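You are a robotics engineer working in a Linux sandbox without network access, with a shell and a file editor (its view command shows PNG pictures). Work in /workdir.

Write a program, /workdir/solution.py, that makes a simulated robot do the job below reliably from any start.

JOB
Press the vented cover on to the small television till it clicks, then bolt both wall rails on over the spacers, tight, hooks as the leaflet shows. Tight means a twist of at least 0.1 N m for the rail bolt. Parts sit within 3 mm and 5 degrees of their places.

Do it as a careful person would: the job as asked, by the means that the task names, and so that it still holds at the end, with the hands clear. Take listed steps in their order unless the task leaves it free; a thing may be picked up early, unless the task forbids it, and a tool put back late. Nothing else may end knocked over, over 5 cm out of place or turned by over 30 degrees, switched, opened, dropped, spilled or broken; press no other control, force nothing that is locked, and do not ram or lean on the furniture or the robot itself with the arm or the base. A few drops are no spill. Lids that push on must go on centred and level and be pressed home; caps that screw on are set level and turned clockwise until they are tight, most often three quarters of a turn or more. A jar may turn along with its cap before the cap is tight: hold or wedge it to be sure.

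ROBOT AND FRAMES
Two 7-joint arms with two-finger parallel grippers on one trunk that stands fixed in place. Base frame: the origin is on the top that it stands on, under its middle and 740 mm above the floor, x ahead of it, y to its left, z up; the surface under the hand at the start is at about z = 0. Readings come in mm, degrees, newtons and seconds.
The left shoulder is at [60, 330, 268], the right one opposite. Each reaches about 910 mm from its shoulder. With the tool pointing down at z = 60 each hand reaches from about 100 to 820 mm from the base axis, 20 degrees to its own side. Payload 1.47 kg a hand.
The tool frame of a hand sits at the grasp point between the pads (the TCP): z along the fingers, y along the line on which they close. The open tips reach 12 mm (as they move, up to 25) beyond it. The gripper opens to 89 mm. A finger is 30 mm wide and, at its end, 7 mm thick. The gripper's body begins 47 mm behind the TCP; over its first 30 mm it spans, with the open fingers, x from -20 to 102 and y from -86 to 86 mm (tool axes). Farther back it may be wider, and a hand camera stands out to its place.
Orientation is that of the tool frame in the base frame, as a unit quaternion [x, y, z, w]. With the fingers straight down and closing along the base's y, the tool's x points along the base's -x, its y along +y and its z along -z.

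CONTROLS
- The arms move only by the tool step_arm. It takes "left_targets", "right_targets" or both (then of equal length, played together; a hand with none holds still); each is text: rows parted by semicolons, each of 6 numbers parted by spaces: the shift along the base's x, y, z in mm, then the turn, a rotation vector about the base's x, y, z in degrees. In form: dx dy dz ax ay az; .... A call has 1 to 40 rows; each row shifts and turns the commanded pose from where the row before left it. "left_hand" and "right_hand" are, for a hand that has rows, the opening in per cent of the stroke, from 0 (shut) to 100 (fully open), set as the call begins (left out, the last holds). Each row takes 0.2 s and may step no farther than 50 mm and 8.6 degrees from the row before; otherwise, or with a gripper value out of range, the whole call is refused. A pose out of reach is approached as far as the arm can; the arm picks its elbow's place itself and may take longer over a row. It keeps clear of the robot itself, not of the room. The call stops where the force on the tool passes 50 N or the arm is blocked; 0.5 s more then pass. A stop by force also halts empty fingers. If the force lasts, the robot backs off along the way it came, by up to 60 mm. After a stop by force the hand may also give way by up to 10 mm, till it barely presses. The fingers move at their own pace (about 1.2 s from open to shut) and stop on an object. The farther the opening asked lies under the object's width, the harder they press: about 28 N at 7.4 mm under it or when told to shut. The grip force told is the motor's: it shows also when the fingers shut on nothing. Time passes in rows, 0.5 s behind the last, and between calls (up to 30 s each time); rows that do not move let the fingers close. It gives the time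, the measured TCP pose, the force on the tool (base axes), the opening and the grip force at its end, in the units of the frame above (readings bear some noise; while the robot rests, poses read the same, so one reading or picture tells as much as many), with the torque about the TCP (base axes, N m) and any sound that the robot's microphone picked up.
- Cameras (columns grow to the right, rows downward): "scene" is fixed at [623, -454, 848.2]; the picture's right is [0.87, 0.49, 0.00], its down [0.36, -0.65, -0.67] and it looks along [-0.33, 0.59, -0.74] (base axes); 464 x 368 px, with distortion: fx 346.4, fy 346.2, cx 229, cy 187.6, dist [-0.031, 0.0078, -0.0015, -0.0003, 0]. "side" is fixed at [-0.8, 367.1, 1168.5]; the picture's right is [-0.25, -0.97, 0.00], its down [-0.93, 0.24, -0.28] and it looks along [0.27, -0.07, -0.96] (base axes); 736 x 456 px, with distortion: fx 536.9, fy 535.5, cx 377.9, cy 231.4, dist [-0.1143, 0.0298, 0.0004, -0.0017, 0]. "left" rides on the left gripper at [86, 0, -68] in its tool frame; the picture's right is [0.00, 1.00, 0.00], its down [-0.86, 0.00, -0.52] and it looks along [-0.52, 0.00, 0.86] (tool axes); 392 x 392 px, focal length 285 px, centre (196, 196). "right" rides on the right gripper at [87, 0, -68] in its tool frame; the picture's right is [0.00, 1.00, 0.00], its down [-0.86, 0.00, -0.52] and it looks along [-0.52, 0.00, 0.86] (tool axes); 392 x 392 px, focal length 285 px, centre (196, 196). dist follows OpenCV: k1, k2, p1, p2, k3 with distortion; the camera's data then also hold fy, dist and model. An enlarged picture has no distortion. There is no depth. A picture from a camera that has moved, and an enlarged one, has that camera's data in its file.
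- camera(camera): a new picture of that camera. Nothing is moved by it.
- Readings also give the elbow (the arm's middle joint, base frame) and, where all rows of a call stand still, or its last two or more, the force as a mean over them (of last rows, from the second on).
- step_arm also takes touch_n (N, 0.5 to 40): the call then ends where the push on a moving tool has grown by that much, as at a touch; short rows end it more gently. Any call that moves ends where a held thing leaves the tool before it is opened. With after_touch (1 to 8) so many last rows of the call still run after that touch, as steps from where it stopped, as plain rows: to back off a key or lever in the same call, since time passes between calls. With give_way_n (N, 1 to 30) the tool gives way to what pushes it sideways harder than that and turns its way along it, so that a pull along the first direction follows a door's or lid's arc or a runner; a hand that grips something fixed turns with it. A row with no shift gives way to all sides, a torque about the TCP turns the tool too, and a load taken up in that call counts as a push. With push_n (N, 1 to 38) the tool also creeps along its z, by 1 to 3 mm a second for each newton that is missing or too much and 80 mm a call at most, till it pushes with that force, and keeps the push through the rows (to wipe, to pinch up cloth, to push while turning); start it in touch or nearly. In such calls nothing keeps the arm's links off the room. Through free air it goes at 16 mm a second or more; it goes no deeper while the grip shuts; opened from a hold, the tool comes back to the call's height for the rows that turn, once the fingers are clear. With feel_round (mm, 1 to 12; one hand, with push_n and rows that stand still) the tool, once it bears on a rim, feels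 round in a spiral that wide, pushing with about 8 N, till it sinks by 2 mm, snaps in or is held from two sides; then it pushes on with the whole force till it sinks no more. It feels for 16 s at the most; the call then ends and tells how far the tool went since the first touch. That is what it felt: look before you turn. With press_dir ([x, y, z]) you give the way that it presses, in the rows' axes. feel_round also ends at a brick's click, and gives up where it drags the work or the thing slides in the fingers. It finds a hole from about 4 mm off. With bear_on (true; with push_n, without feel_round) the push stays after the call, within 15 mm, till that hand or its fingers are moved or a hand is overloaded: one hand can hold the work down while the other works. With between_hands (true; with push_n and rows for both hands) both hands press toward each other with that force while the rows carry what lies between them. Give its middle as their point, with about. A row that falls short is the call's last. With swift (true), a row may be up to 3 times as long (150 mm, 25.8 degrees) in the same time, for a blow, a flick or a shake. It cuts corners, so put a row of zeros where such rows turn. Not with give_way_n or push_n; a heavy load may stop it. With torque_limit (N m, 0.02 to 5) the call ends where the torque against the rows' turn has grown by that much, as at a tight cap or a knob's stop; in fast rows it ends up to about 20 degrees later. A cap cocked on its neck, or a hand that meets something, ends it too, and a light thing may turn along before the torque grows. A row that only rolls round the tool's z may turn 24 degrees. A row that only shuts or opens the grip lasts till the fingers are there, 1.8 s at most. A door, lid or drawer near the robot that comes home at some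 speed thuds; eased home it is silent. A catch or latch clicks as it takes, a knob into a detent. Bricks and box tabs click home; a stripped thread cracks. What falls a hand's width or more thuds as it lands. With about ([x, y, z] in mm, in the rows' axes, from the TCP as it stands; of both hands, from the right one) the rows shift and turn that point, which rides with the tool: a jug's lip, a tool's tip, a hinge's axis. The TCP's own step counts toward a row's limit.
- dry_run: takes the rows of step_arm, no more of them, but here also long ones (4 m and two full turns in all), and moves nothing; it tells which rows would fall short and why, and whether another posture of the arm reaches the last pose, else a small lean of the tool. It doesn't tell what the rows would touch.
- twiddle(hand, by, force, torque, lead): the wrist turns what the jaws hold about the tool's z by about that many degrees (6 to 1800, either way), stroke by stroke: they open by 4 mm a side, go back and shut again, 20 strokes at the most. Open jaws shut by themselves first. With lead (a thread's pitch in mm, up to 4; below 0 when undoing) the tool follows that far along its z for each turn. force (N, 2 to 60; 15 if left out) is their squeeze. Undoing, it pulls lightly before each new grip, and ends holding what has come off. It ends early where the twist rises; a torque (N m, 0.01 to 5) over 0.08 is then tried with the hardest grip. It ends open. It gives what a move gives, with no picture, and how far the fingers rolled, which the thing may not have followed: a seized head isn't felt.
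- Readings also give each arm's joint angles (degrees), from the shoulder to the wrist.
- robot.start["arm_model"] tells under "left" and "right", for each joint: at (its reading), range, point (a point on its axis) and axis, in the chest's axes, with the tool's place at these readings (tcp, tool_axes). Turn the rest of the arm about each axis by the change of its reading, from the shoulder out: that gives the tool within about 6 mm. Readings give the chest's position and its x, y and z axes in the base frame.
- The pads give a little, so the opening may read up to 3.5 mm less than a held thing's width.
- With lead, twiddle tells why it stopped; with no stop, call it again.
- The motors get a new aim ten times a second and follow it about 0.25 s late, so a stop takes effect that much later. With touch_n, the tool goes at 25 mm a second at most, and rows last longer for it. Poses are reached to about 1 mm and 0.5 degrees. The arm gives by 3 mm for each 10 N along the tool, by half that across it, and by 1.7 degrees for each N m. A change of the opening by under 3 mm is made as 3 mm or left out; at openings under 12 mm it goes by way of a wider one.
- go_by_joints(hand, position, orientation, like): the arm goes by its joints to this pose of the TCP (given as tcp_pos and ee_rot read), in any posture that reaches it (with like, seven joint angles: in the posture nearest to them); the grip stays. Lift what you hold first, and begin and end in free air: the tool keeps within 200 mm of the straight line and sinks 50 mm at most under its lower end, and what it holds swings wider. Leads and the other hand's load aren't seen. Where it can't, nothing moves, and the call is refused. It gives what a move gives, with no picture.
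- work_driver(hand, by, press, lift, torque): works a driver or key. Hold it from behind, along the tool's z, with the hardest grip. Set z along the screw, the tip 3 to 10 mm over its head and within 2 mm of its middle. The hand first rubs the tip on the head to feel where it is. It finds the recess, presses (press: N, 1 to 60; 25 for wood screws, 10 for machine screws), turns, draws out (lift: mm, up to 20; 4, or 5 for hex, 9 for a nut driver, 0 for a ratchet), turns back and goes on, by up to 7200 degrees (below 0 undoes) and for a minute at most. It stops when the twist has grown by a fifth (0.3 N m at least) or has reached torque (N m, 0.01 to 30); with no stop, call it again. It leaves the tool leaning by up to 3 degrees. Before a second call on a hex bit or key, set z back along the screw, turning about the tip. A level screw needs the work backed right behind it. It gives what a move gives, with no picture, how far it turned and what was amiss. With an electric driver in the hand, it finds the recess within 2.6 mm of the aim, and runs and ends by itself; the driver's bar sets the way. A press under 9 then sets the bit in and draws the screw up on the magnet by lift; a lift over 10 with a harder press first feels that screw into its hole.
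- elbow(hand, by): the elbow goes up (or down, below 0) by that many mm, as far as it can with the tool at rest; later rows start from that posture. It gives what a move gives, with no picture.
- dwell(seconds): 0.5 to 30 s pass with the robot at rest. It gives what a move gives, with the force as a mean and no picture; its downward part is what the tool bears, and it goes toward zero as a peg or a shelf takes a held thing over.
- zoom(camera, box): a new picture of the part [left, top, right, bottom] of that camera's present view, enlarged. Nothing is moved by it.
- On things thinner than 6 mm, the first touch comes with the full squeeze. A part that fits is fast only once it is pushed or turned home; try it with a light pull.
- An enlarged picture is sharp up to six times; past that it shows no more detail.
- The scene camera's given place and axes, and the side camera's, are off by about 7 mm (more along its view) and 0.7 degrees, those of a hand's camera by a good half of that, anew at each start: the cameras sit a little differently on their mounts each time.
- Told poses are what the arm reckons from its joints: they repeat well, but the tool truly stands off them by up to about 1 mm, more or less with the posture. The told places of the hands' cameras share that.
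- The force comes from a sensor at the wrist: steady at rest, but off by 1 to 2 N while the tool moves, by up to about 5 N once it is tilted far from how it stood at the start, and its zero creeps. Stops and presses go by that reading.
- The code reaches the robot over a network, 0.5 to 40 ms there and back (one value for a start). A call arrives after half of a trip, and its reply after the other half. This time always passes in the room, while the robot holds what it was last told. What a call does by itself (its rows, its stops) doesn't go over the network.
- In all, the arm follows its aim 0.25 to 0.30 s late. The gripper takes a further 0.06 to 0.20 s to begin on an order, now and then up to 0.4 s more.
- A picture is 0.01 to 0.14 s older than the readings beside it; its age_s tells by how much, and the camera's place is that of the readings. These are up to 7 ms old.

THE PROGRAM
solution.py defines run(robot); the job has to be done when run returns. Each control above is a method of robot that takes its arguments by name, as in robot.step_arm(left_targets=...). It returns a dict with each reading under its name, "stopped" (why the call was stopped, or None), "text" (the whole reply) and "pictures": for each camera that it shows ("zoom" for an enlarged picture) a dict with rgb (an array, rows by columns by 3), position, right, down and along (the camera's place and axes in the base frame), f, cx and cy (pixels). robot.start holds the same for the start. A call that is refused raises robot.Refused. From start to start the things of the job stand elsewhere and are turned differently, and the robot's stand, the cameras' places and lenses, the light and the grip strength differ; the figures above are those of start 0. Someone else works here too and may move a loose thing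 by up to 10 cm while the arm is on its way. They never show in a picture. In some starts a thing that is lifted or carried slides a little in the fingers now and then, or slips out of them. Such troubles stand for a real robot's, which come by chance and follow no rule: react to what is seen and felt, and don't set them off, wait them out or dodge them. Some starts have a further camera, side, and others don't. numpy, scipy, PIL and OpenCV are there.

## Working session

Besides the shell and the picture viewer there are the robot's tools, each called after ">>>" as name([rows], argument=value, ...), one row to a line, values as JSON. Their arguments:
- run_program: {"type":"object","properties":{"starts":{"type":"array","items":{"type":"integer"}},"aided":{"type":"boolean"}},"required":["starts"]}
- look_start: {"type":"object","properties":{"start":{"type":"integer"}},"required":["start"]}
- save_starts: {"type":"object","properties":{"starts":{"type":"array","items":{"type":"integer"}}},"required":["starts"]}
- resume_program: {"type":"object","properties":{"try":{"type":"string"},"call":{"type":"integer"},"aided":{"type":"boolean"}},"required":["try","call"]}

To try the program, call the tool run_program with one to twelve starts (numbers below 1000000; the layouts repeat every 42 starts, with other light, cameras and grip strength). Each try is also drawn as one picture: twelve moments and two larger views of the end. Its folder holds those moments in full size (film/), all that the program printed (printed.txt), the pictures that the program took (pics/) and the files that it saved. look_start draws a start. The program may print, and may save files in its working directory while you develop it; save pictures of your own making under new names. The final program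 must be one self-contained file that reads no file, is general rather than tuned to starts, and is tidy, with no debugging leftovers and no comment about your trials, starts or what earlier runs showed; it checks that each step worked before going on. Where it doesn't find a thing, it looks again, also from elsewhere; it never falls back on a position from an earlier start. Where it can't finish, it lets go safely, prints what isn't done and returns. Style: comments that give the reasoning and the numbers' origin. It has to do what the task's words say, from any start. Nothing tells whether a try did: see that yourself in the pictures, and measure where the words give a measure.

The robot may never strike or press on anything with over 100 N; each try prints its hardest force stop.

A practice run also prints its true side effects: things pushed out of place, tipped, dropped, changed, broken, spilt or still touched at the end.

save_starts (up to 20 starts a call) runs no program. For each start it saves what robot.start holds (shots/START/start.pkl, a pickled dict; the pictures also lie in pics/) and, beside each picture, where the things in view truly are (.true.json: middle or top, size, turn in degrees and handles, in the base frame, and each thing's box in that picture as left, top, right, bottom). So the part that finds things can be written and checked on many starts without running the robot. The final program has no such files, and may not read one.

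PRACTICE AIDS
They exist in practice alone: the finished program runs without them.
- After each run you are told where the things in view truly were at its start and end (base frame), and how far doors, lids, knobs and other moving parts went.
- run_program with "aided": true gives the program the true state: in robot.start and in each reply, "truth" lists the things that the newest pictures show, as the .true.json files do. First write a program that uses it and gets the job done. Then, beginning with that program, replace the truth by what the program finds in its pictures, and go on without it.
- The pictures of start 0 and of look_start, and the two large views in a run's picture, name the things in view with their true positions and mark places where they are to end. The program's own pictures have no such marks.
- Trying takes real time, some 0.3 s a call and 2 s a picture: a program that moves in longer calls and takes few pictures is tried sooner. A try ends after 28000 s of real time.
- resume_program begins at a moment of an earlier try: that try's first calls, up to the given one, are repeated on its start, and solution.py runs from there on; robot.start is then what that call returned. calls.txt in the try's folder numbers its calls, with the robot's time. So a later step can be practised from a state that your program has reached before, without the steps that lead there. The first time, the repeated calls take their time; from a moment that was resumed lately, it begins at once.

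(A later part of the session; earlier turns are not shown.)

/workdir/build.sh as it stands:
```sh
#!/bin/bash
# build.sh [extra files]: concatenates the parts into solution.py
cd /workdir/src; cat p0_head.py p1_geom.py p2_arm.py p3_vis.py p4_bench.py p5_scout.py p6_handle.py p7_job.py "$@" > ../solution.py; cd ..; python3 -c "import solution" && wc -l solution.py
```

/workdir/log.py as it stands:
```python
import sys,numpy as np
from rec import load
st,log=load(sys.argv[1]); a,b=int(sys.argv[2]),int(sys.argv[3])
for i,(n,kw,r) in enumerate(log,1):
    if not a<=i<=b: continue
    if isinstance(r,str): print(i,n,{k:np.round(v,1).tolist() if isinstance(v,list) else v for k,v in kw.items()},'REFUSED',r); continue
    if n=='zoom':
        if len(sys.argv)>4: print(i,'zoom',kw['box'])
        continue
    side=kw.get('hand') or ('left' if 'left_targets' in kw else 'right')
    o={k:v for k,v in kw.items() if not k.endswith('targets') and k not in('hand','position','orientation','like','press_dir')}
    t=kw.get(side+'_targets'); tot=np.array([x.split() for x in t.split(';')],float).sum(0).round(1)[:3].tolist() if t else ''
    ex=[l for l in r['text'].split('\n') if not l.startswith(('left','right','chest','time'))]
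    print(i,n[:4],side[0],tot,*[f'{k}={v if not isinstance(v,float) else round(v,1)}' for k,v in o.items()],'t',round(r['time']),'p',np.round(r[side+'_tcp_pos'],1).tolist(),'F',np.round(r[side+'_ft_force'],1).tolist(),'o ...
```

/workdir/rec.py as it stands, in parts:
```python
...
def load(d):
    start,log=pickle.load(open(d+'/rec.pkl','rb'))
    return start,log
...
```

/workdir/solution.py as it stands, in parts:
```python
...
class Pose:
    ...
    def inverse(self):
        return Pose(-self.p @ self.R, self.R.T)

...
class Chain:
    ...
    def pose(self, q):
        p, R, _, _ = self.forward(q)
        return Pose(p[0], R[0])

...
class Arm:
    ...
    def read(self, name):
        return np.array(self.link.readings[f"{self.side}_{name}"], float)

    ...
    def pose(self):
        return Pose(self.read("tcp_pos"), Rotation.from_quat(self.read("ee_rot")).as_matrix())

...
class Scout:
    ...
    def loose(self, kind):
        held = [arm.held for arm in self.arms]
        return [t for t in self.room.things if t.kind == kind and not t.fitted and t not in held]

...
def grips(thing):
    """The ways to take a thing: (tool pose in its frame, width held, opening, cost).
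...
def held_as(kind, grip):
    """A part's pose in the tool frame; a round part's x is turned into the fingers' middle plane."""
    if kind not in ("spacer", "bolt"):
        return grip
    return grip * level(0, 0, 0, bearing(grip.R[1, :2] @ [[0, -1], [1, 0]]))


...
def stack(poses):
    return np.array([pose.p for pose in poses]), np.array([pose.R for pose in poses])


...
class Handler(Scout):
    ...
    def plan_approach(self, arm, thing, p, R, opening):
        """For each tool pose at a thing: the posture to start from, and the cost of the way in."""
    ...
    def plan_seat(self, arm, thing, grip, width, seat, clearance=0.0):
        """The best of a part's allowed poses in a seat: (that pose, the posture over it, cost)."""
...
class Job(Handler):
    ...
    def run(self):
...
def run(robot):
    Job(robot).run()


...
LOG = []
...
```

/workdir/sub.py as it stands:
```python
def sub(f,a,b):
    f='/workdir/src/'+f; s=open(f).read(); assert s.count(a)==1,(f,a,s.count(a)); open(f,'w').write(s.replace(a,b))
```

>>> run_program(starts=[108,109,110,111], aided=true)

```text
start 108: the program ran to its end; ended at 604 s after 490 calls; force stops 0; side effects: none; picture: runs/020_start108/film.png
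truly, at the start (base frame, mm): rail spacer middle [388.0, 563.0, 7.0], turned 20.0 degrees; rail spacer middle [289.0, 717.0, 7.0], turned 137.0 degrees; rail spacer middle [382.0, 485.0, 7.0], turned -127.0 degrees; rail spacer middle [384.0, 432.0, 7.0], turned 9.0 degrees; short wall rail middle [285.0, -134.0, 13.0], turned -88.0 degrees; short wall rail middle [270.0, -205.0, 13.0], turned 87.0 degrees; vented cover middle [143.0, 500.0, 19.0], turned 93.0 degrees; rail bolt middle [197.0, -323.0, 13.0], turned -50.0 degrees; electric cross screwdriver middle [506.0, -166.0, 159.0], turned -112.0 degrees; cross screwdriver middle [473.0, 531.0, 15.0], turned -93.0 degrees; way bar (green end pushed in: it drives in; red: o middle [502.0, -165.0, 108.0], slid to 5.0 (shut -5.0, open 5.0); leaflet middle [581.0, 160.0, 133.0], turned -90.0 degrees; small television middle [307.0, 160.0, 33.0], turned -90.0 degrees; electric cross screwdriver shaft middle [507.0, -166.0, 55.0], turned to 0.0 degrees (shut 0.0, open 360.0); tool block middle [507.0, -167.0, 35.0], turned -112.0 degrees
truly, at the end (base frame, mm): rail spacer middle [351.0, 110.0, 62.0], turned 34.0 degrees; rail spacer middle [251.0, 111.0, 62.0], turned 17.0 degrees; rail spacer middle [251.0, 211.0, 62.0], turned -38.0 degrees; rail spacer middle [351.0, 211.0, 62.0], turned -36.0 degrees; short wall rail middle [300.0, 110.0, 82.0], turned -90.0 degrees; short wall rail middle [300.0, 210.0, 82.0], turned -90.0 degrees; vented cover middle [301.0, 161.0, 56.0], turned -90.0 degrees; rail bolt middle [351.0, 111.0, 62.0], turned -127.0 degrees
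truly, parts that move: way bar (green end pushed in: it drives in; red: o slides from -5 (shut) to 5 (open) mm: 5 at the start, 5 to 5 on the way, 5 at the end; electric cross screwdriver shaft turns from 0 (shut) to 360 (open) degrees: 0 at the start, -7678.3 to 0 on the way, -7678.3 at the end
409 TROUBLE tighten (3,) the television is not where it was
Done: the cover is on and both rails are bolted tight.
calls 448 cpu 28

start 109: the program ran to its end; ended at 398 s after 382 calls; force stops 0; side effects: none; picture: runs/020_start109/film.png
truly, at the start (base frame, mm): rail spacer middle [404.0, 398.0, 7.0], turned 7.0 degrees; rail spacer middle [362.0, 335.0, 7.0], turned -15.0 degrees; rail spacer middle [424.0, 220.0, 7.0], turned -119.0 degrees; rail spacer middle [397.0, 142.0, 7.0], turned 156.0 degrees; short wall rail middle [69.0, -595.0, 13.0], turned -72.0 degrees; short wall rail middle [285.0, -473.0, 13.0], turned -91.0 degrees; vented cover middle [241.0, 215.0, 19.0], turned -79.0 degrees; rail bolt middle [97.0, -425.0, 13.0], turned 175.0 degrees; rail bolt middle [275.0, -411.0, 13.0], turned 20.0 degrees; rail bolt middle [462.0, -571.0, 13.0], turned 44.0 degrees; rail bolt middle [210.0, -645.0, 13.0], turned 97.0 degrees; leaflet middle [581.0, -140.0, 133.0], turned -90.0 degrees; small television middle [307.0, -140.0, 33.0], turned -90.0 degrees; cross screwdriver middle [502.0, 224.0, 15.0], turned -88.0 degrees; electric cross screwdriver middle [484.0, -456.0, 159.0], turned -52.0 degrees
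truly, at the end (base frame, mm): rail spacer middle [251.0, -91.0, 62.0], turned -67.0 degrees; rail spacer middle [349.0, -90.0, 62.0], turned -75.0 degrees; rail spacer middle [351.0, -190.0, 62.0], turned -149.0 degrees; rail spacer middle [250.0, -191.0, 62.0], turned 96.0 degrees; short wall rail middle [301.0, -190.0, 82.0], turned -90.0 degrees; short wall rail middle [300.0, -91.0, 82.0], turned -89.0 degrees; vented cover middle [300.0, -141.0, 56.0], turned -90.0 degrees; rail bolt middle [250.0, -91.0, 67.0], turned -110.0 degrees; rail bolt middle [350.0, -190.0, 67.0], turned -173.0 degrees; rail bolt middle [462.0, -571.0, 13.0], turned 44.0 degrees; rail bolt middle [250.0, -191.0, 67.0], turned -73.0 degrees
truly, parts that move: way bar (green end pushed in: it drives in; red: o slides from -5 (shut) to 5 (open) mm: 5 at the start, 5 to 5 on the way, 5 at the end; electric cross screwdriver shaft turns from 0 (shut) to 360 (open) degrees: 0 at the start, 0 to 0 on the way, 0 at the end
342 TROUBLE fit_bolt (3,) no hand can take a bolt
342 TROUBLE fit_bolt (3,) no hand can take a bolt
342 TROUBLE fit_bolt (3,) no hand can take a bolt
342 TROUBLE fit_bolt (3,) no hand can take a bolt
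342 TROUBLE fit_bolt (3,) no hand can take a bolt
342 TROUBLE fit_bolt (3,) no hand can take a bolt
342 TROUBLE fit_bolt (3,) no hand can take a bolt
342 TROUBLE fit_bolt (3,) no hand can take a bolt
Stopped, as no hand can take a bolt. Not done: put in bolt 4, tighten bolt 1, tighten bolt 2, tighten bolt 3, tighten bolt 4, put the driver back
calls 344 cpu 28

start 110: the program ran to its end; ended at 564 s after 456 calls; force stops 0; side effects: none; picture: runs/020_start110/film.png
truly, at the start (base frame, mm): rail spacer middle [433.0, 377.0, 7.0], turned -143.0 degrees; rail spacer middle [448.0, 279.0, 7.0], turned 154.0 degrees; rail spacer middle [474.0, 483.0, 7.0], turned 35.0 degrees; rail spacer middle [93.0, 121.0, 7.0], turned 95.0 degrees; short wall rail middle [295.0, -285.0, 13.0], turned -84.0 degrees; short wall rail middle [451.0, -466.0, 13.0], turned 28.0 degrees; vented cover middle [294.0, 391.0, 19.0], turned -93.0 degrees; rail bolt middle [228.0, -454.0, 13.0], turned -39.0 degrees; rail bolt middle [319.0, -508.0, 13.0], turned -76.0 degrees; rail bolt middle [181.0, -409.0, 13.0], turned -167.0 degrees; rail bolt middle [287.0, -370.0, 13.0], turned -131.0 degrees; small television middle [357.0, 10.0, 33.0], turned -90.0 degrees; electric cross screwdriver middle [604.0, -311.0, 159.0], turned -67.0 degrees; way bar (green end pushed in: it drives in; red: o middle [600.0, -313.0, 108.0], slid to 5.0 (shut -5.0, open 5.0); leaflet middle [623.0, 17.0, 133.0], turned -90.0 degrees; electric cross screwdriver shaft middle [605.0, -311.0, 55.0], turned to 0.0 degrees (shut 0.0, open 360.0)
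truly, at the end (base frame, mm): rail spacer middle [400.0, -40.0, 62.0], turned 127.0 degrees; rail spacer middle [300.0, 59.0, 62.0], turned 169.0 degrees; rail spacer middle [300.0, -40.0, 62.0], turned -9.0 degrees; rail spacer middle [400.0, 60.0, 62.0], turned 110.0 degrees; short wall rail middle [350.0, 59.0, 82.0], turned -90.0 degrees; short wall rail middle [350.0, -40.0, 82.0], turned -90.0 degrees; vented cover middle [350.0, 10.0, 56.0], turned -90.0 degrees; rail bolt middle [300.0, 60.0, 62.0], turned 66.0 degrees; rail bolt middle [300.0, -40.0, 62.0], turned 10.0 degrees; rail bolt middle [400.0, 60.0, 62.0], turned 149.0 degrees; rail bolt middle [400.0, -40.0, 62.0], turned -164.0 degrees
truly, parts that move: way bar (green end pushed in: it drives in; red: o slides from -5 (shut) to 5 (open) mm: 5 at the start, 5 to 5 on the way, 5 at the end; electric cross screwdriver shaft turns from 0 (shut) to 360 (open) degrees: 0 at the start, -7705.7 to 0 on the way, -7705.7 at the end
402 TROUBLE put_driver_back () the driver does not go into its block
Done: the cover is on and both rails are bolted tight.
calls 414 cpu 23

start 111: the program ran to its end; ended at 219 s after 156 calls; force stops 0; side effects: none; picture: runs/020_start111/film.png
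truly, at the start (base frame, mm): rail spacer middle [364.0, 415.0, 7.0], turned 23.0 degrees; rail spacer middle [311.0, 419.0, 7.0], turned 47.0 degrees; rail spacer middle [176.0, 304.0, 7.0], turned 9.0 degrees; rail spacer middle [465.0, 462.0, 7.0], turned -85.0 degrees; short wall rail middle [151.0, -209.0, 13.0], turned -103.0 degrees; short wall rail middle [296.0, -405.0, 13.0], turned 118.0 degrees; vented cover middle [239.0, 542.0, 19.0], turned -175.0 degrees; rail bolt middle [313.0, -243.0, 13.0], turned -108.0 degrees; rail bolt middle [484.0, -232.0, 13.0], turned -104.0 degrees; rail bolt middle [281.0, -183.0, 13.0], turned 127.0 degrees; rail bolt middle [520.0, -160.0, 13.0], turned 46.0 degrees; electric cross screwdriver middle [550.0, -249.0, 159.0], turned -92.0 degrees; leaflet middle [631.0, 110.0, 133.0], turned -90.0 degrees; way bar (green end pushed in: it drives in; red: o middle [545.0, -249.0, 108.0], slid to 5.0 (shut -5.0, open 5.0); small television middle [357.0, 110.0, 33.0], turned -90.0 degrees; electric cross screwdriver shaft middle [550.0, -249.0, 55.0], turned to 0.0 degrees (shut 0.0, open 360.0)
truly, at the end (base frame, mm): rail spacer middle [364.0, 415.0, 7.0], turned 23.0 degrees; rail spacer middle [311.0, 419.0, 7.0], turned 47.0 degrees; rail spacer middle [176.0, 304.0, 7.0], turned 9.0 degrees; rail spacer middle [299.0, 63.0, 62.0], turned -144.0 degrees; short wall rail middle [151.0, -209.0, 13.0], turned -103.0 degrees; short wall rail middle [296.0, -405.0, 13.0], turned 118.0 degrees; vented cover middle [350.0, 113.0, 56.0], turned -90.0 degrees; rail bolt middle [313.0, -243.0, 13.0], turned -108.0 degrees; rail bolt middle [484.0, -232.0, 13.0], turned -104.0 degrees; rail bolt middle [281.0, -183.0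, 13.0], turned 127.0 degrees; rail bolt middle [520.0, -160.0, 13.0], turned 46.0 degrees; coin middle [120.0, 902.0, 209.0], turned -90.0 degrees
truly, parts that move: way bar (green end pushed in: it drives in; red: o slides from -5 (shut) to 5 (open) mm: 5 at the start, 5 to 5 on the way, 5 at the end; electric cross screwdriver shaft turns from 0 (shut) to 360 (open) degrees: 0 at the start, 0 to 0 on the way, 0 at the end
80 TROUBLE fit_cover () the cover has been moved
124 TROUBLE fit_spacer (0,) the spacer does not go into its well
136 TROUBLE fit_spacer (0,) the fingers met something on the way to the spacer
138 TROUBLE fit_spacer (0,) no hand can take a spacer
138 TROUBLE fit_spacer (0,) no hand can take a spacer
138 TROUBLE fit_spacer (0,) no hand can take a spacer
138 TROUBLE fit_spacer (0,) no hand can take a spacer
138 TROUBLE fit_spacer (0,) no hand can take a spacer
138 TROUBLE fit_spacer (0,) no hand can take a spacer
Stopped, as no hand can take a spacer. Not done: set spacer 1, set spacer 2, set spacer 3, set spacer 4, lay the left rail, lay the right rail, put in bolt 1, put in bolt 2, put in bolt 3, put in bolt 4, tighten bolt 1, tighten bolt 2, tighten bolt 3, tighten bolt 4, put the driver back
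calls 140 cpu 23
```

```bash
cd /workdir && git add -A src >/dev/null 2>&1; git -c user.name=r -c user.email=r@r commit -qm "rewrite of job" ; sed -n '/cover/,$p' runs/020_start111/notes.txt | grep -v -E "survey|truth" | cut -c1-200 | head -50; python3 log.py runs/020_start111 88 138 | cut -c1-200
```

```text
74 measure cover 1.0 [-0.1  0.   0. ]
77 measure cover 0.02 [5.6 0.3 0. ]
80 TROUBLE fit_cover () the cover has been moved
83 measure cover 1.0 [-0.1 -0.1  0. ]
86 measure cover 0.89 [-0.1 -0.1  0. ]
93 grip cover left 36.0 [ 0.5 -0.3 -0.5] 0
94 in hand cover 0 [-1.3  1.3  0. ] 0.0 0.42
94 peek cover off(tool) [ 0.8 -1.1  0.5] tilt 0 0.2 yaw 0
96 in hand cover 1 [-1.2 -0.3  2.7] 1.7 0.52
96 peek cover off(tool) [ 0.8 -1.1 -0.3] tilt 0 0.2 yaw 0
99 in hand cover 1 [-1.3 -0.3  2.8] 0.6 0.61
99 peek cover off(tool) [1.6 0.3 0.5] tilt 0 0.2 yaw 0
101 cover touch 3.0
104 cover -0.6 True [-7.8 11.5 29.6]
109 measure spacer 1.0 [0.1 0.2 0. ]
112 measure spacer 1.0 [-0.5 -0.3  0. ]
115 grip spacer left 16.1 [0.2 0.8 0.5] 0
116 in hand spacer 0 [0.4 1.2 0. ] 0.0 0.64
116 peek spacer off(tool) [ 0.9 -0.1  0. ] tilt 0 0.1 yaw 
118 in hand spacer 1 [-1.5 -0.   1.6] 0.2 0.94
118 peek spacer off(tool) [-0.9 -0.4  1.4] tilt 0 0.3 yaw 
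120 in hand spacer 1 [-0.1  0.   0.1] 0.0 0.83
120 peek spacer off(tool) [-0.6 -0.4  1.8] tilt 1 0.3 yaw 
121   ring 1.0 0.87
121 mark 0 boss [0.1 2.1]
123 spacer touch 2.6
124 spacer felt 2.7
124 TROUBLE fit_spacer (0,) the spacer does not go into its well
128 in hand spacer 1 [-0.1  0.   0.1] 0.0 0.83
128 peek spacer off(tool) [-0.3  0.3  1.6] tilt 0 0.3 yaw 
129   ring 1.0 0.86
129 mark 0 boss [0.4 2.4]
131 spacer touch 2.4
132 spacer felt 2.4
135   ring 1.0 0.99
135 mark 0 spacer [-1.3  4.5]
136 TROUBLE fit_spacer (0,) the fingers met something on the way to the spacer
138 TROUBLE fit_spacer (0,) no hand can take a spacer
138 TROUBLE fit_spacer (0,) no hand can take a spacer
138 TROUBLE fit_spacer (0,) no hand can take a spacer
138 TROUBLE fit_spacer (0,) no hand can take a spacer
138 TROUBLE fit_spacer (0,) no hand can take a spacer
138 TROUBLE fit_spacer (0,) no hand can take a spacer
88 step l [-0.1, 0.4, -0.1] t 104 p [299.4, 612.9, 89.4] F [0.2, 0.0, 0.1] o 53.9 head pan, tilt: [7.0, 65.0]
89 step l [-0.2, 0.3, -0.1] t 106 p [298.5, 613.9, 89.6] F [0.2, -0.1, 0.2] o 53.9 head pan, tilt: [7.0, 65.0]
90 step l [0.3, -0.2, -0.1] t 106 p [299.4, 614.0, 88.7] F [0.2, 0.0, 0.2] o 53.9 head pan, tilt: [7.0, 65.0]
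91 step l [-0.1, -0.2, 0.2] t 107 p [299.3, 614.0, 88.7] F [0.3, 0.1, 0.1] o 53.9 head pan, tilt: [7.0, 65.0]
92 step l [0.0, 0.0, -40.0] touch_n=7 t 110 p [298.4, 613.6, 49.3] F [0.1, 0.0, 0.1] o 53.9 head pan, tilt: [7.0, 65.0]
93 step l [0.0, 0.0, 0.0] left_hand=0.0 t 112 p [298.6, 613.7, 49.7] F [-0.3, 0.1, 1.8] o 36.0 head pan, tilt: [7.0, 65.0]
95 step l [0.0, 0.0, 150.0] t 113 p [298.6, 612.8, 198.9] F [-0.1, 0.3, -1.2] o 36.0 head pan, tilt: [7.0, 65.0]
97 go_b l  t 116 p [426.6, 369.7, 169.7] F [0.1, 0.0, -1.0] o 36.0 head pan, tilt: [7.0, 65.0]
98 go_b l  t 119 p [349.1, 108.2, 141.7] F [0.2, 0.0, -1.2] o 36.0 head pan, tilt: [7.0, 65.0]
100 step l [0.0, -0.0, -41.0] t 120 p [350.0, 109.0, 99.9] F [0.3, 0.1, -1.2] o 36.0 head pan, tilt: [7.0, 65.0]
101 step l [0.0, 0.0, -15.2] touch_n=6 t 122 p [351.1, 109.4, 89.2] F [2.0, 1.3, -1.4] o 36.0 head pan, tilt: [7.0, 65.0] stopped in row 8 (left hand): the force on the tool changed by as much as was 
102 step l [0.0, 0.0, 0.0] push_n=8 feel_round=4 t 139 p [352.4, 111.8, 86.8] F [1.8, 3.3, 6.3] o 36.0 the left tool went since the first touch: [1.7, 2.3, -0.1] head pan, tilt: [7.0, 65.0]
103 step l [0.0, 0.0, 0.0] push_n=10 t 141 p [352.3, 111.7, 86.7] F [0.0, 3.7, 10.2] o 36.0 head pan, tilt: [7.0, 65.0]
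104 step l [0.0, 0.0, 0.0] push_n=30 t 142 p [352.7, 111.6, 85.6] F [-7.8, 11.5, 29.6] o 36.0 head pan, tilt: [7.0, 65.0] heard: snap
105 step l [0.0, 0.0, 0.0] left_hand=56.3 t 144 p [352.7, 111.7, 85.5] F [0.3, 0.1, 0.0] o 50.4 head pan, tilt: [7.0, 65.0]
106 step l [0.0, 0.0, 60.0] t 146 p [350.7, 111.2, 133.5] F [0.0, 0.0, 0.0] o 50.4 head pan, tilt: [7.0, 65.0]
107 go_b l  t 149 p [465.8, 462.7, 121.3] F [0.1, 0.0, 0.0] o 50.4 head pan, tilt: [7.0, 65.0]bash: git: command not found
Traceback (most recent call last):
  File "/workdir/log.py", line 14, in <module>
    print(i,n[:4],side[0],tot,*[f'{k}={v if not isinstance(v,float) else round(v,1)}' for k,v in o.items()],'t',round(r['time']),'p',np.round(r[side+'_tcp_pos'],1).tolist(),'F',np.round(r[side+'_ft_force'],1).tolist(),'o',r[side+'_opening'],*[e[:110] for e in ex])
                                                                                                                      ~^^^^^^^^
KeyError: 'time'
```

```bash
cd /workdir && python3 - <<'E'
s=open('log.py').read()
s=s.replace("    side=kw.get","    if n=='dry_run': print(i,'dry',r['text'][:150]); continue\n    side=kw.get").replace("'chest','time')","'chest','time','head pan')")
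open('log.py','w').write(s)
E
cat > again.py <<'E'
"""replays a recorded run through the Job offline: job=again(dir, upto_call[, module])"""
import importlib.util,sys,numpy as np,cv2
from rec import load
class End(BaseException): pass
class Refused(Exception): pass
class Fake:
    Refused=Refused
    def __init__(s,d,upto): s.start,s.log=load(d); s.n=0; s.upto=upto
    def __getattr__(s,name):
        def call(**kw):
            if s.n>=min(s.upto,len(s.log)): raise End()
            n,k,r=s.log[s.n]; s.n+=1
            if n!=name: print('DIVERGED at',s.n,n,name); raise End()
            if isinstance(r,str): raise Refused(r)
            r=dict(r); r['pictures']={c:dict(p,rgb=cv2.imdecode(p['rgb'],1)) for c,p in r.get('pictures',{}).items()}
            return r
        return call
def module(path):
    spec=importlib.util.spec_from_file_location('sol',path); m=importlib.util.module_from_spec(spec); sys.modules['sol']=m; spec.loader.exec_module(m); return m
def again(d,upto,own=True,stop_on_trouble=False):
    m=module(d+'/solution.py' if own else 'solution.py'); m.peek=lambda a:None
    f=Fake(d,upto); job=m.Job(f)
    def note(*a):
        m.LOG.append((f.n,*a))
        if stop_on_trouble and f.n>=upto and str(a[0]).startswith('TROUBLE'): raise End()
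    m.note=note
    try: job.run()
    except End: pass
    return m,job
E
cat > /tmp/t3.py <<'E'
import sys; sys.path.insert(0,'/workdir')
from again import *
import pickle
m,job=again('/workdir/runs/020_start109',342,stop_on_trouble=True)
for t in job.room.things: print(t.kind,t.pose.p.round(),round(t.pose.yaw),t.fitted,t.shape if t.kind=='other' else '')
b=job.loose('bolt')[0]; arm=job.arms[0]
opts=list(m.grips(b)); p,R=m.stack([b.pose*o[0] for o in opts])
q,c=job.plan_approach(arm,b,p,R,24); print(np.isfinite(c).sum(),len(c))
seat=job.seat('bolt',3); seen=set()
for i in np.flatnonzero(np.isfinite(c)):
    g=m.held_as('bolt',opts[i][0].inverse()); pitch=round(np.degrees(np.arcsin(-R[i][2,0])))
    if pitch not in seen: seen.add(pitch); print(pitch,c[i].round(1),[round(job.plan_seat(arm,b,g,11,job.seat('bolt',k))[2],1) for k in range(4)])
E
python3 /tmp/t3.py; for s in 108 110; do grep -v -E "survey|truth|peek|measure|  ring|grip " runs/020_start$s/notes.txt | awk '{printf "%s | ", $0} END {print ""}' | sed 's/in hand/ih/g' | cut -c1-6500; done
```

```text
cover [ 300. -140.   36.] 0 True 
spacer [ 351. -190.   55.] 120 True 
spacer [ 250. -190.   55.] -120 True 
spacer [250. -90.  55.] 90 True 
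spacer [351. -90.  55.] -90 True 
rail [300. -90.  69.] 0 True 
rail [ 300. -190.   69.] 0 True 
bolt block [ 254. -562.    0.] 3 False 
bolt [ 460. -571.    3.] -20 False 
bolt [ 250. -190.   54.] 0 True 
bolt [ 351. -190.   54.] -180 True 
bolt [251. -90.  54.] -180 True 
other [505. 229.   0.] 3 False [(0, 0, 18.75263214111328, 105.79202270507812, 0, 0, 32)]
driver [ 484. -456.    6.] 128 False 
tool block [ 484. -456.    0.] 128 False 
other [  86. -706.    0.] 14 False [(0, 0, 11.207027435302734, 5.387658596038818, 0, 0, 32)]
0 216
23 cal right 28 0.1 err [0.922, 2.396, 0.556, 0.13, 0.162, 0.011] tv [300.36, 159.09, 0.0, -0.11] | 43 cal left 32 0.13 err [-0.825, -2.233, 2.622, 0.139, -0.005, -0.408] tv [300.17, 160.09, 0.0, -0.19] | 81 ih cover 0 [-0.9  1.1  0. ] 0.0 0.47 | 83 ih cover 1 [-0.7  0.1  1.6] 0.1 0.63 | 86 ih cover 1 [-0.6  0.1  1.9] 0.4 0.69 | 90 cover touch 0.6 | 92 cover -1.4 True [-9.7  8.9 29.7] | 109 ih spacer 0 [0.2 0.1 0. ] 0.0 0.76 | 111 ih spacer 1 [-0.8 -0.   0.8] -0.1 0.84 | 114 ih spacer 1 [-0.9 -0.1  0.9] -0.1 0.87 | 115 mark 0 boss [-0.1 -0.1] | 120 spacer touch -0.3 | 123 mark 0 spacer [0.2 0. ] | 138 ih spacer 0 [-0.3  0.7  0. ] 0.0 0.87 | 140 ih spacer 1 [-1. -0.  1.] 0.2 0.93 | 143 ih spacer 1 [-1.  0.  1.] 0.3 0.77 | 144 mark 1 boss [-0.5  0.2] | 150 spacer touch -0.1 | 153 mark 1 spacer [-0.7 -0.2] | 168 ih spacer 0 [ 0.3 -0.4 -0. ] 0.0 0.89 | 170 ih spacer 1 [-0.8 -0.   1.2] -0.1 0.9 | 172 ih spacer 1 [-0.6 -0.   1. ] -0.1 0.84 | 173 mark 2 boss [-0.1 -0.2] | 175 spacer touch -0.5 | 178 mark 2 spacer [ 0.3 -0.2] | 188 ih spacer 0 [ 0.1 -0.5  0. ] 0.0 0.89 | 190 ih spacer 1 [-1.1  0.   1.2] -0.1 0.96 | 192 ih spacer 1 [ 0.1  0.  -0.1] -0.1 0.94 | 193 mark 3 boss [-0.3  0. ] | 199 spacer touch 5.0 | 200 spacer felt 1.1 | 203 mark 3 spacer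 [-0.2  1.5] | 218 ih rail 0 [-0.1 -0.3  0. ] 0.0 0.71 | 220 ih rail 1 [-1.7 -0.4  2.4] 0.7 1.0 | 223 ih rail 1 [-1.2 -0.4  1.5] 0.2 1.0 | 225 mark 2 spacer [-0.3  1.1] | 228 rail touch -0.6 | 231   slot 0.91 1.0 [-0.3 -0.5] | 232   slot 0.8 0.86 [-0.7 -0.9] | 232 rail error (array([-0.5, -0.7]), -0.28) | 245 ih rail 0 [-0.6  0.3  0. ] 0.0 1.0 | 247 ih rail 1 [-2.   0.2  2.1] 1.1 0.95 | 249 ih rail 1 [-1.4  0.2  0.9] 0.1 0.96 | 251 mark 0 spacer [-0.   0.7] | 254 rail touch 0.1 | 257   slot 0.98 1.0 [-0.3 -0.1] | 258   slot 1.0 1.0 [-0.5  0.1] | 258 rail error (array([-0.4, -0. ]), 0.14) | 273 ih bolt 0 [ 0.  -0.1  0. ] 0.0 0.73 | 275 ih bolt 1 [-0.2  0.   0.1] -1.2 0.89 | 278 ih bolt 1 [ 0.1  0.  -0.1] -1.0 0.91 | 279   slot 1.0 1.0 [-0.5  0.1] | 285 bolt touch -0.1 [0.1 0. ] | 288 mark 0 bolt [ 1.2 -0. ] | 298 ih bolt 0 [-0.6 -0.1  0. ] 0.0 0.8 | 300 ih bolt 1 [ 0.2  0.  -0.1] -1.1 0.79 | 303 ih bolt 1 [-0.4 -0.   0.1] -1.5 0.91 | 304   slot 0.83 1.0 [-0.2  0.2] | 306 bolt touch 14.7 [-0.3  0.8] | 312 bolt touch 2 14.8 | 313 bolt felt -0.4 | 316 mark 1 bolt [0.5 0.1] | 327 ih bolt 0 [-0.6  0.1  0. ] 0.0 0.8 | 329 ih bolt 1 [0.1 0.1 0.1] -1.5 0.79 | 332 ih bolt 1 [ 0.2  0.1 -0. ] -1.5 0.93 | 333   slot 0.8 1.0 [-0.5 -0.3] | 336 bolt touch -0.5 [ 0.9 -0.1] | 339 mark 2 bolt [ 0.7 -0.3] | 354 ih bolt 0 [-0.3  0.5  0. ] 0.0 0.73 | 356 ih bolt 1 [-0. -0.  0.] -0.9 0.98 | 359 ih bolt 1 [ 0.1 -0.  -0.1] -1.1 0.95 | 360   slot 0.78 0.86 [-0.2 -1.1] | 363 bolt touch -0.3 [0.2 0.4] | 366 mark 3 bolt [0.6 0. ] | 377 ih driver 0 [0.1 0.  0. ] 0.0 1.0 | 379 ih driver 1 [ 0. -0.  0.] 0.0 1.0 | 381 ih driver 1 [ 0.   0.  -0.1] 0.0 1.0 | 382 mark 0 bolt [ 1.  -0.6] | 384 drive 0.0 3.1 [-1.5 -0.7] [ 0.1  -0.04  0.1 ] ['heard: click', 'stopped: the twist has grown'] | 390 ih driver 1 [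 0.  -0.   0.3] 0.0 1.0 | 391 mark 1 bolt [ 1.1 -0.4] | 393 drive 0.0 3.4 [-1.8 -0.5] [0.1  0.02 0.1 ] ['heard: click', 'stopped: the twist has grown'] | 399 ih driver 1 [0.  0.  0.2] 0.0 1.0 | 400 mark 2 bolt [ 1.3 -1.1] | 402 drive 3.0 3.6 [-2.3  1.5] [0.07 0.03 0.1 ] ['heard: click', 'stopped: the twist has grown'] | 408 ih driver 1 [0.  0.  0.5] 0.0 1.0 | 409 mark 3 bolt None | 409 TROUBLE tighten (3,) the television is not where it was | 421 mark 0 tight [0.4 0.3] | 422 mark 1 tight [0.4 0.4] | 423 mark 2 tight None | 424 mark 3 bolt [-0.1 -0.1] | 424 again 0.33 3 [0.3 1.  0. ] -0.0 | 430 ih driver 1 [ 0.  -0.   0.8] 0.0 1.0 | 431 mark 3 bolt [ 0.5 -1.4] | 433 drive 0.0 3.3 [-1.6 -1.6] [ 0.03 -0.03  0.09] ['heard: click', 'stopped: the twist has grown'] | 440 ih driver 1 [-0.  -0.   0.7] 0.0 1.0 | 441 hole [ 1.  -1.3  0. ] | 444 home -0.20014838645442978 | 
23 cal right 32 0.22 err [-2.011, 1.866, 4.831, 0.333, -0.068, -0.139] tv [350.25, 9.52, 0.0, 0.02] | 43 cal left 32 0.35 err [0.098, 0.801, 4.787, -0.303, 0.283, 0.084] tv [349.85, 9.98, 0.0, 0.07] | 69 ih cover 0 [-0.5  1.7 -0. ] 0.0 0.41 | 71 ih cover 1 [-0.1  0.4  1.8] 0.4 0.56 | 74 ih cover 1 [-0.5  0.3  2.2] 0.5 0.62 | 78 cover touch 0.7 | 80 cover -0.5 True [-9.5 10.3 26.7] | 93 ih spacer 0 [ 0.3 -0.4  0. ] 0.0 0.9 | 95 ih spacer 1 [-0.7 -0.1  0.7] -0.1 0.96 | 98 ih spacer 1 [-0.7 -0.1  0.8] 0.0 0.87 | 99 mark 0 boss [-0.  -0.1] | 101 spacer touch -0.2 | 104 mark 0 spacer [-0.   0.2] | 118 ih spacer 0 [-0.  0. -0.] 0.0 0.93 | 120 ih spacer 1 [-0.6 -0.   0.6] -0.2 0.96 | 122 ih spacer 1 [-0.5 -0.   0.5] 0.1 0.83 | 123 mark 1 boss [-0.4 -0.1] | 129 spacer touch 0.1 | 132 mark 1 spacer [-0.7 -0.7] | 142 ih spacer 0 [-0.2  0.   0. ] 0.0 0.97 | 144 ih spacer 1 [-0.6 -0.   0.6] 0.2 0.97 | 146 ih spacer 1 [-0.2 -0.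   0.2] 0.0 0.97 | 147 mark 2 boss [0. 0.] | 149 spacer touch 0.3 | 152 mark 2 spacer [ 0.5 -0.5] | 162 ih spacer 0 [-0.2  0.   0. ] 0.0 0.91 | 164 ih spacer 1 [-0.7 -0.   0.6] 0.3 0.94 | 166 ih spacer 1 [-0.7 -0.   0.5] 0.5 0.74 | 167 mark 3 boss [0.3 0.1] | 169 spacer touch 0.1 | 172 mark 3 spacer [ 1.  -0.9] | 185 ih rail 0 [0.5 0.  0. ] 0.0 0.87 | 187 ih rail 1 [0.3 0.3 0.5] -0.1 0.96 | 189 ih rail 1 [0.3 0.3 0.8] 0.1 1.0 | 191 mark 3 spacer [ 1.2 -1.1] | 195 rail touch 0.7 | 198   slot 0.93 1.0 [-0.1 -0. ] | 199   slot 1.0 0.96 [-0.9  0.2] | 199 rail error (array([-0.5,  0.1]), 0.11) | 215 ih rail 0 [ 0.1 -0.3 -0. ] 0.0 0.96 | 217 ih rail 1 [-0.1 -0.5  0.6] 0.1 1.03 | 220 ih rail 1 [-0.2 -0.5 -1. ] -0.8 0.97 | 222 mark 1 spacer [-0.1 -0.8] | 226 rail touch 2.9 | 229   slot 0.85 1.0 [-0.2  0.5] | 230   slot 1.0 0.93 [-0.  1.] | 230 rail error (array([-0.1,  0.8]), 0.28) | 245 ih bolt 0 [ 1.4 -0.4  0. ] 0.0 0.82 | 247 ih bolt 1 [-0.1  0.  -0. ] -0.9 0.96 | 250 ih bolt 1 [-0.4 -0.   0.4] -0.7 0.96 | 251   slot 1.0 0.96 [-0.2  0.6] | 254 bolt touch 2.2 [ 1.2 -0.1] | 257 mark 0 bolt [-0.3 -0.4] | 268 ih bolt 0 [1.  0.1 0. ] 0.0 0.95 | 270 ih bolt 1 [-0.  -0.  -0.2] -0.5 1.0 | 272 ih bolt 1 [-0.3 -0.   0.3] -0.3 0.89 | 273   slot 1.0 0.89 [0.1 1.1] | 279 bolt touch -0.4 [1.1 0.1] | 282 mark 1 bolt [-0.4  0. ] | 293 ih bolt 0 [0.  0.7 0. ] 0.0 0.75 | 295 ih bolt 1 [ 0.1 -0.  -0.2] -0.7 0.84 | 298 ih bolt 1 [ 0.1  0.  -0.2] -0.5 0.89 | 299   slot 0.98 1.0 [ 0.3 -0.2] | 301 bolt touch 0.0 [ 0.2 -0.7] | 304 mark 2 bolt [ 0.1 -0.2] | 316 ih bolt 0 [ 0. -0.  0.] 0.0 0.66 | 318 ih bolt 1 [ 6.1  0.1 -4.3] 2.5 0.73 | 321 ih bolt 1 [ 0.  0. -0.] 0.0 0.75 | 322   slot 1.0 1.0 [-0.8 -0. ] | 328 bolt touch 13.4 [ 1.  -1.1] | 334 bolt touch 2 13.5 | 335 bolt felt -3.5 | 338 mark 3 bolt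 [ 0.2 -0.4] | 352 ih driver 0 [-0.1  0.   0. ] 0.0 1.0 | 354 ih driver 1 [0. 0. 0.] 0.0 1.0 | 356 ih driver 1 [ 0.   0.  -2.5] 0.0 1.0 | 357 mark 0 bolt [ 0.2 -0. ] | 362 drive 0.0 3.1 [-0.4 -2.2] [ 0.03 -0.06  0.09] ['heard: click', 'stopped: the twist has grown'] | 368 ih driver 1 [ 0.  -0.   0.3] 0.0 1.0 | 369 mark 1 bolt [ 0.  -0.4] | 372 drive 0.0 3.1 [-0.5 -1.6] [-0.01 -0.07  0.11] ['heard: click', 'stopped: the twist has grown'] | 378 ih driver 1 [ 0.   0.  -4.9] 0.0 1.0 | 379 mark 2 bolt [ 0.5 -1. ] | 381 drive 0.0 3.8 [ 0.4 -0.6] [ 0.03 -0.05  0.1 ] ['heard: click', 'stopped: the twist has grown'] | 387 ih driver 1 [0.  0.  0.4] 0.0 1.0 | 388 mark 3 bolt [-0.2 -0.4] | 390 drive 0.0 3.6 [ 0.9 -1.3] [ 0.02 -0.02  0.12] ['heard: click', 'stopped: the twist has grown'] | 398 ih driver 1 [-0.   0.  -3.3] 0.0 1.0 | 399 hole [0.3 0.1 0. ] | 402 home 53.42960650402199 | 402 TROUBLE put_driver_back () the driver does not go into its block | 406 ih driver 1 [0.  0.  0.1] 0.0 1.0 | 407 hole [0.4 0.1 0. ] | 410 home 0.13000403836431929 | 
```

```bash
cd /workdir && grep -E "^(31[6-9]|32[0-2]|35[2-6]|368|378|387|398) " runs/020_start110/notes.txt | grep peek; grep -E "^(409|42[1-4]) " runs/020_start108/notes.txt | grep ring;  python3 rec.py runs/020_start108 5 0.8 "[382,400,408,409,421,422,423,424,431,441]"; cp v/a.png v/b.png; python3 rec.py runs/020_start110 5 0.8 "[316,318,321,322,69]"; python3 -c "
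import cv2,numpy as np
cv2.imwrite('v/a.png',np.vstack([cv2.imread('v/b.png'),cv2.imread('v/a.png')]))"
```

```text
316 peek bolt off(tool) [ 1.1 -0.2 -0.4] tilt 2 0.2 yaw 
318 peek bolt off(tool) [ 5.1 -0.4 -5.5] tilt 2 2.7 yaw 
321 peek bolt off(tool) [ 4.3 -0.4 -6.1] tilt 3 0.1 yaw 
352 peek driver off(tool) [ 1.  -0.8  0. ] tilt 0 0.3 yaw -1
354 peek driver off(tool) [ 1.6 -0.7 -0.1] tilt 0 0.3 yaw -1
356 peek driver off(tool) [ 1.5 -0.3 -0.2] tilt 0 0.1 yaw 0
368 peek driver off(tool) [ 1.8 -0.6 -0.1] tilt 0 0.1 yaw 0
378 peek driver off(tool) [ 2.1 -0.5 -0.2] tilt 0 0.3 yaw 0
387 peek driver off(tool) [ 2.  -0.8 -0.2] tilt 0 0.0 yaw 0
398 peek driver off(tool) [ 2.1 -1.2  0.2] tilt 1 0.3 yaw 0
409   ring 0.23 0.36
421   ring 1.0 0.44
422   ring 1.0 0.25
423   ring 0.23 0.11
424   ring 0.85 0.21
10
5
```

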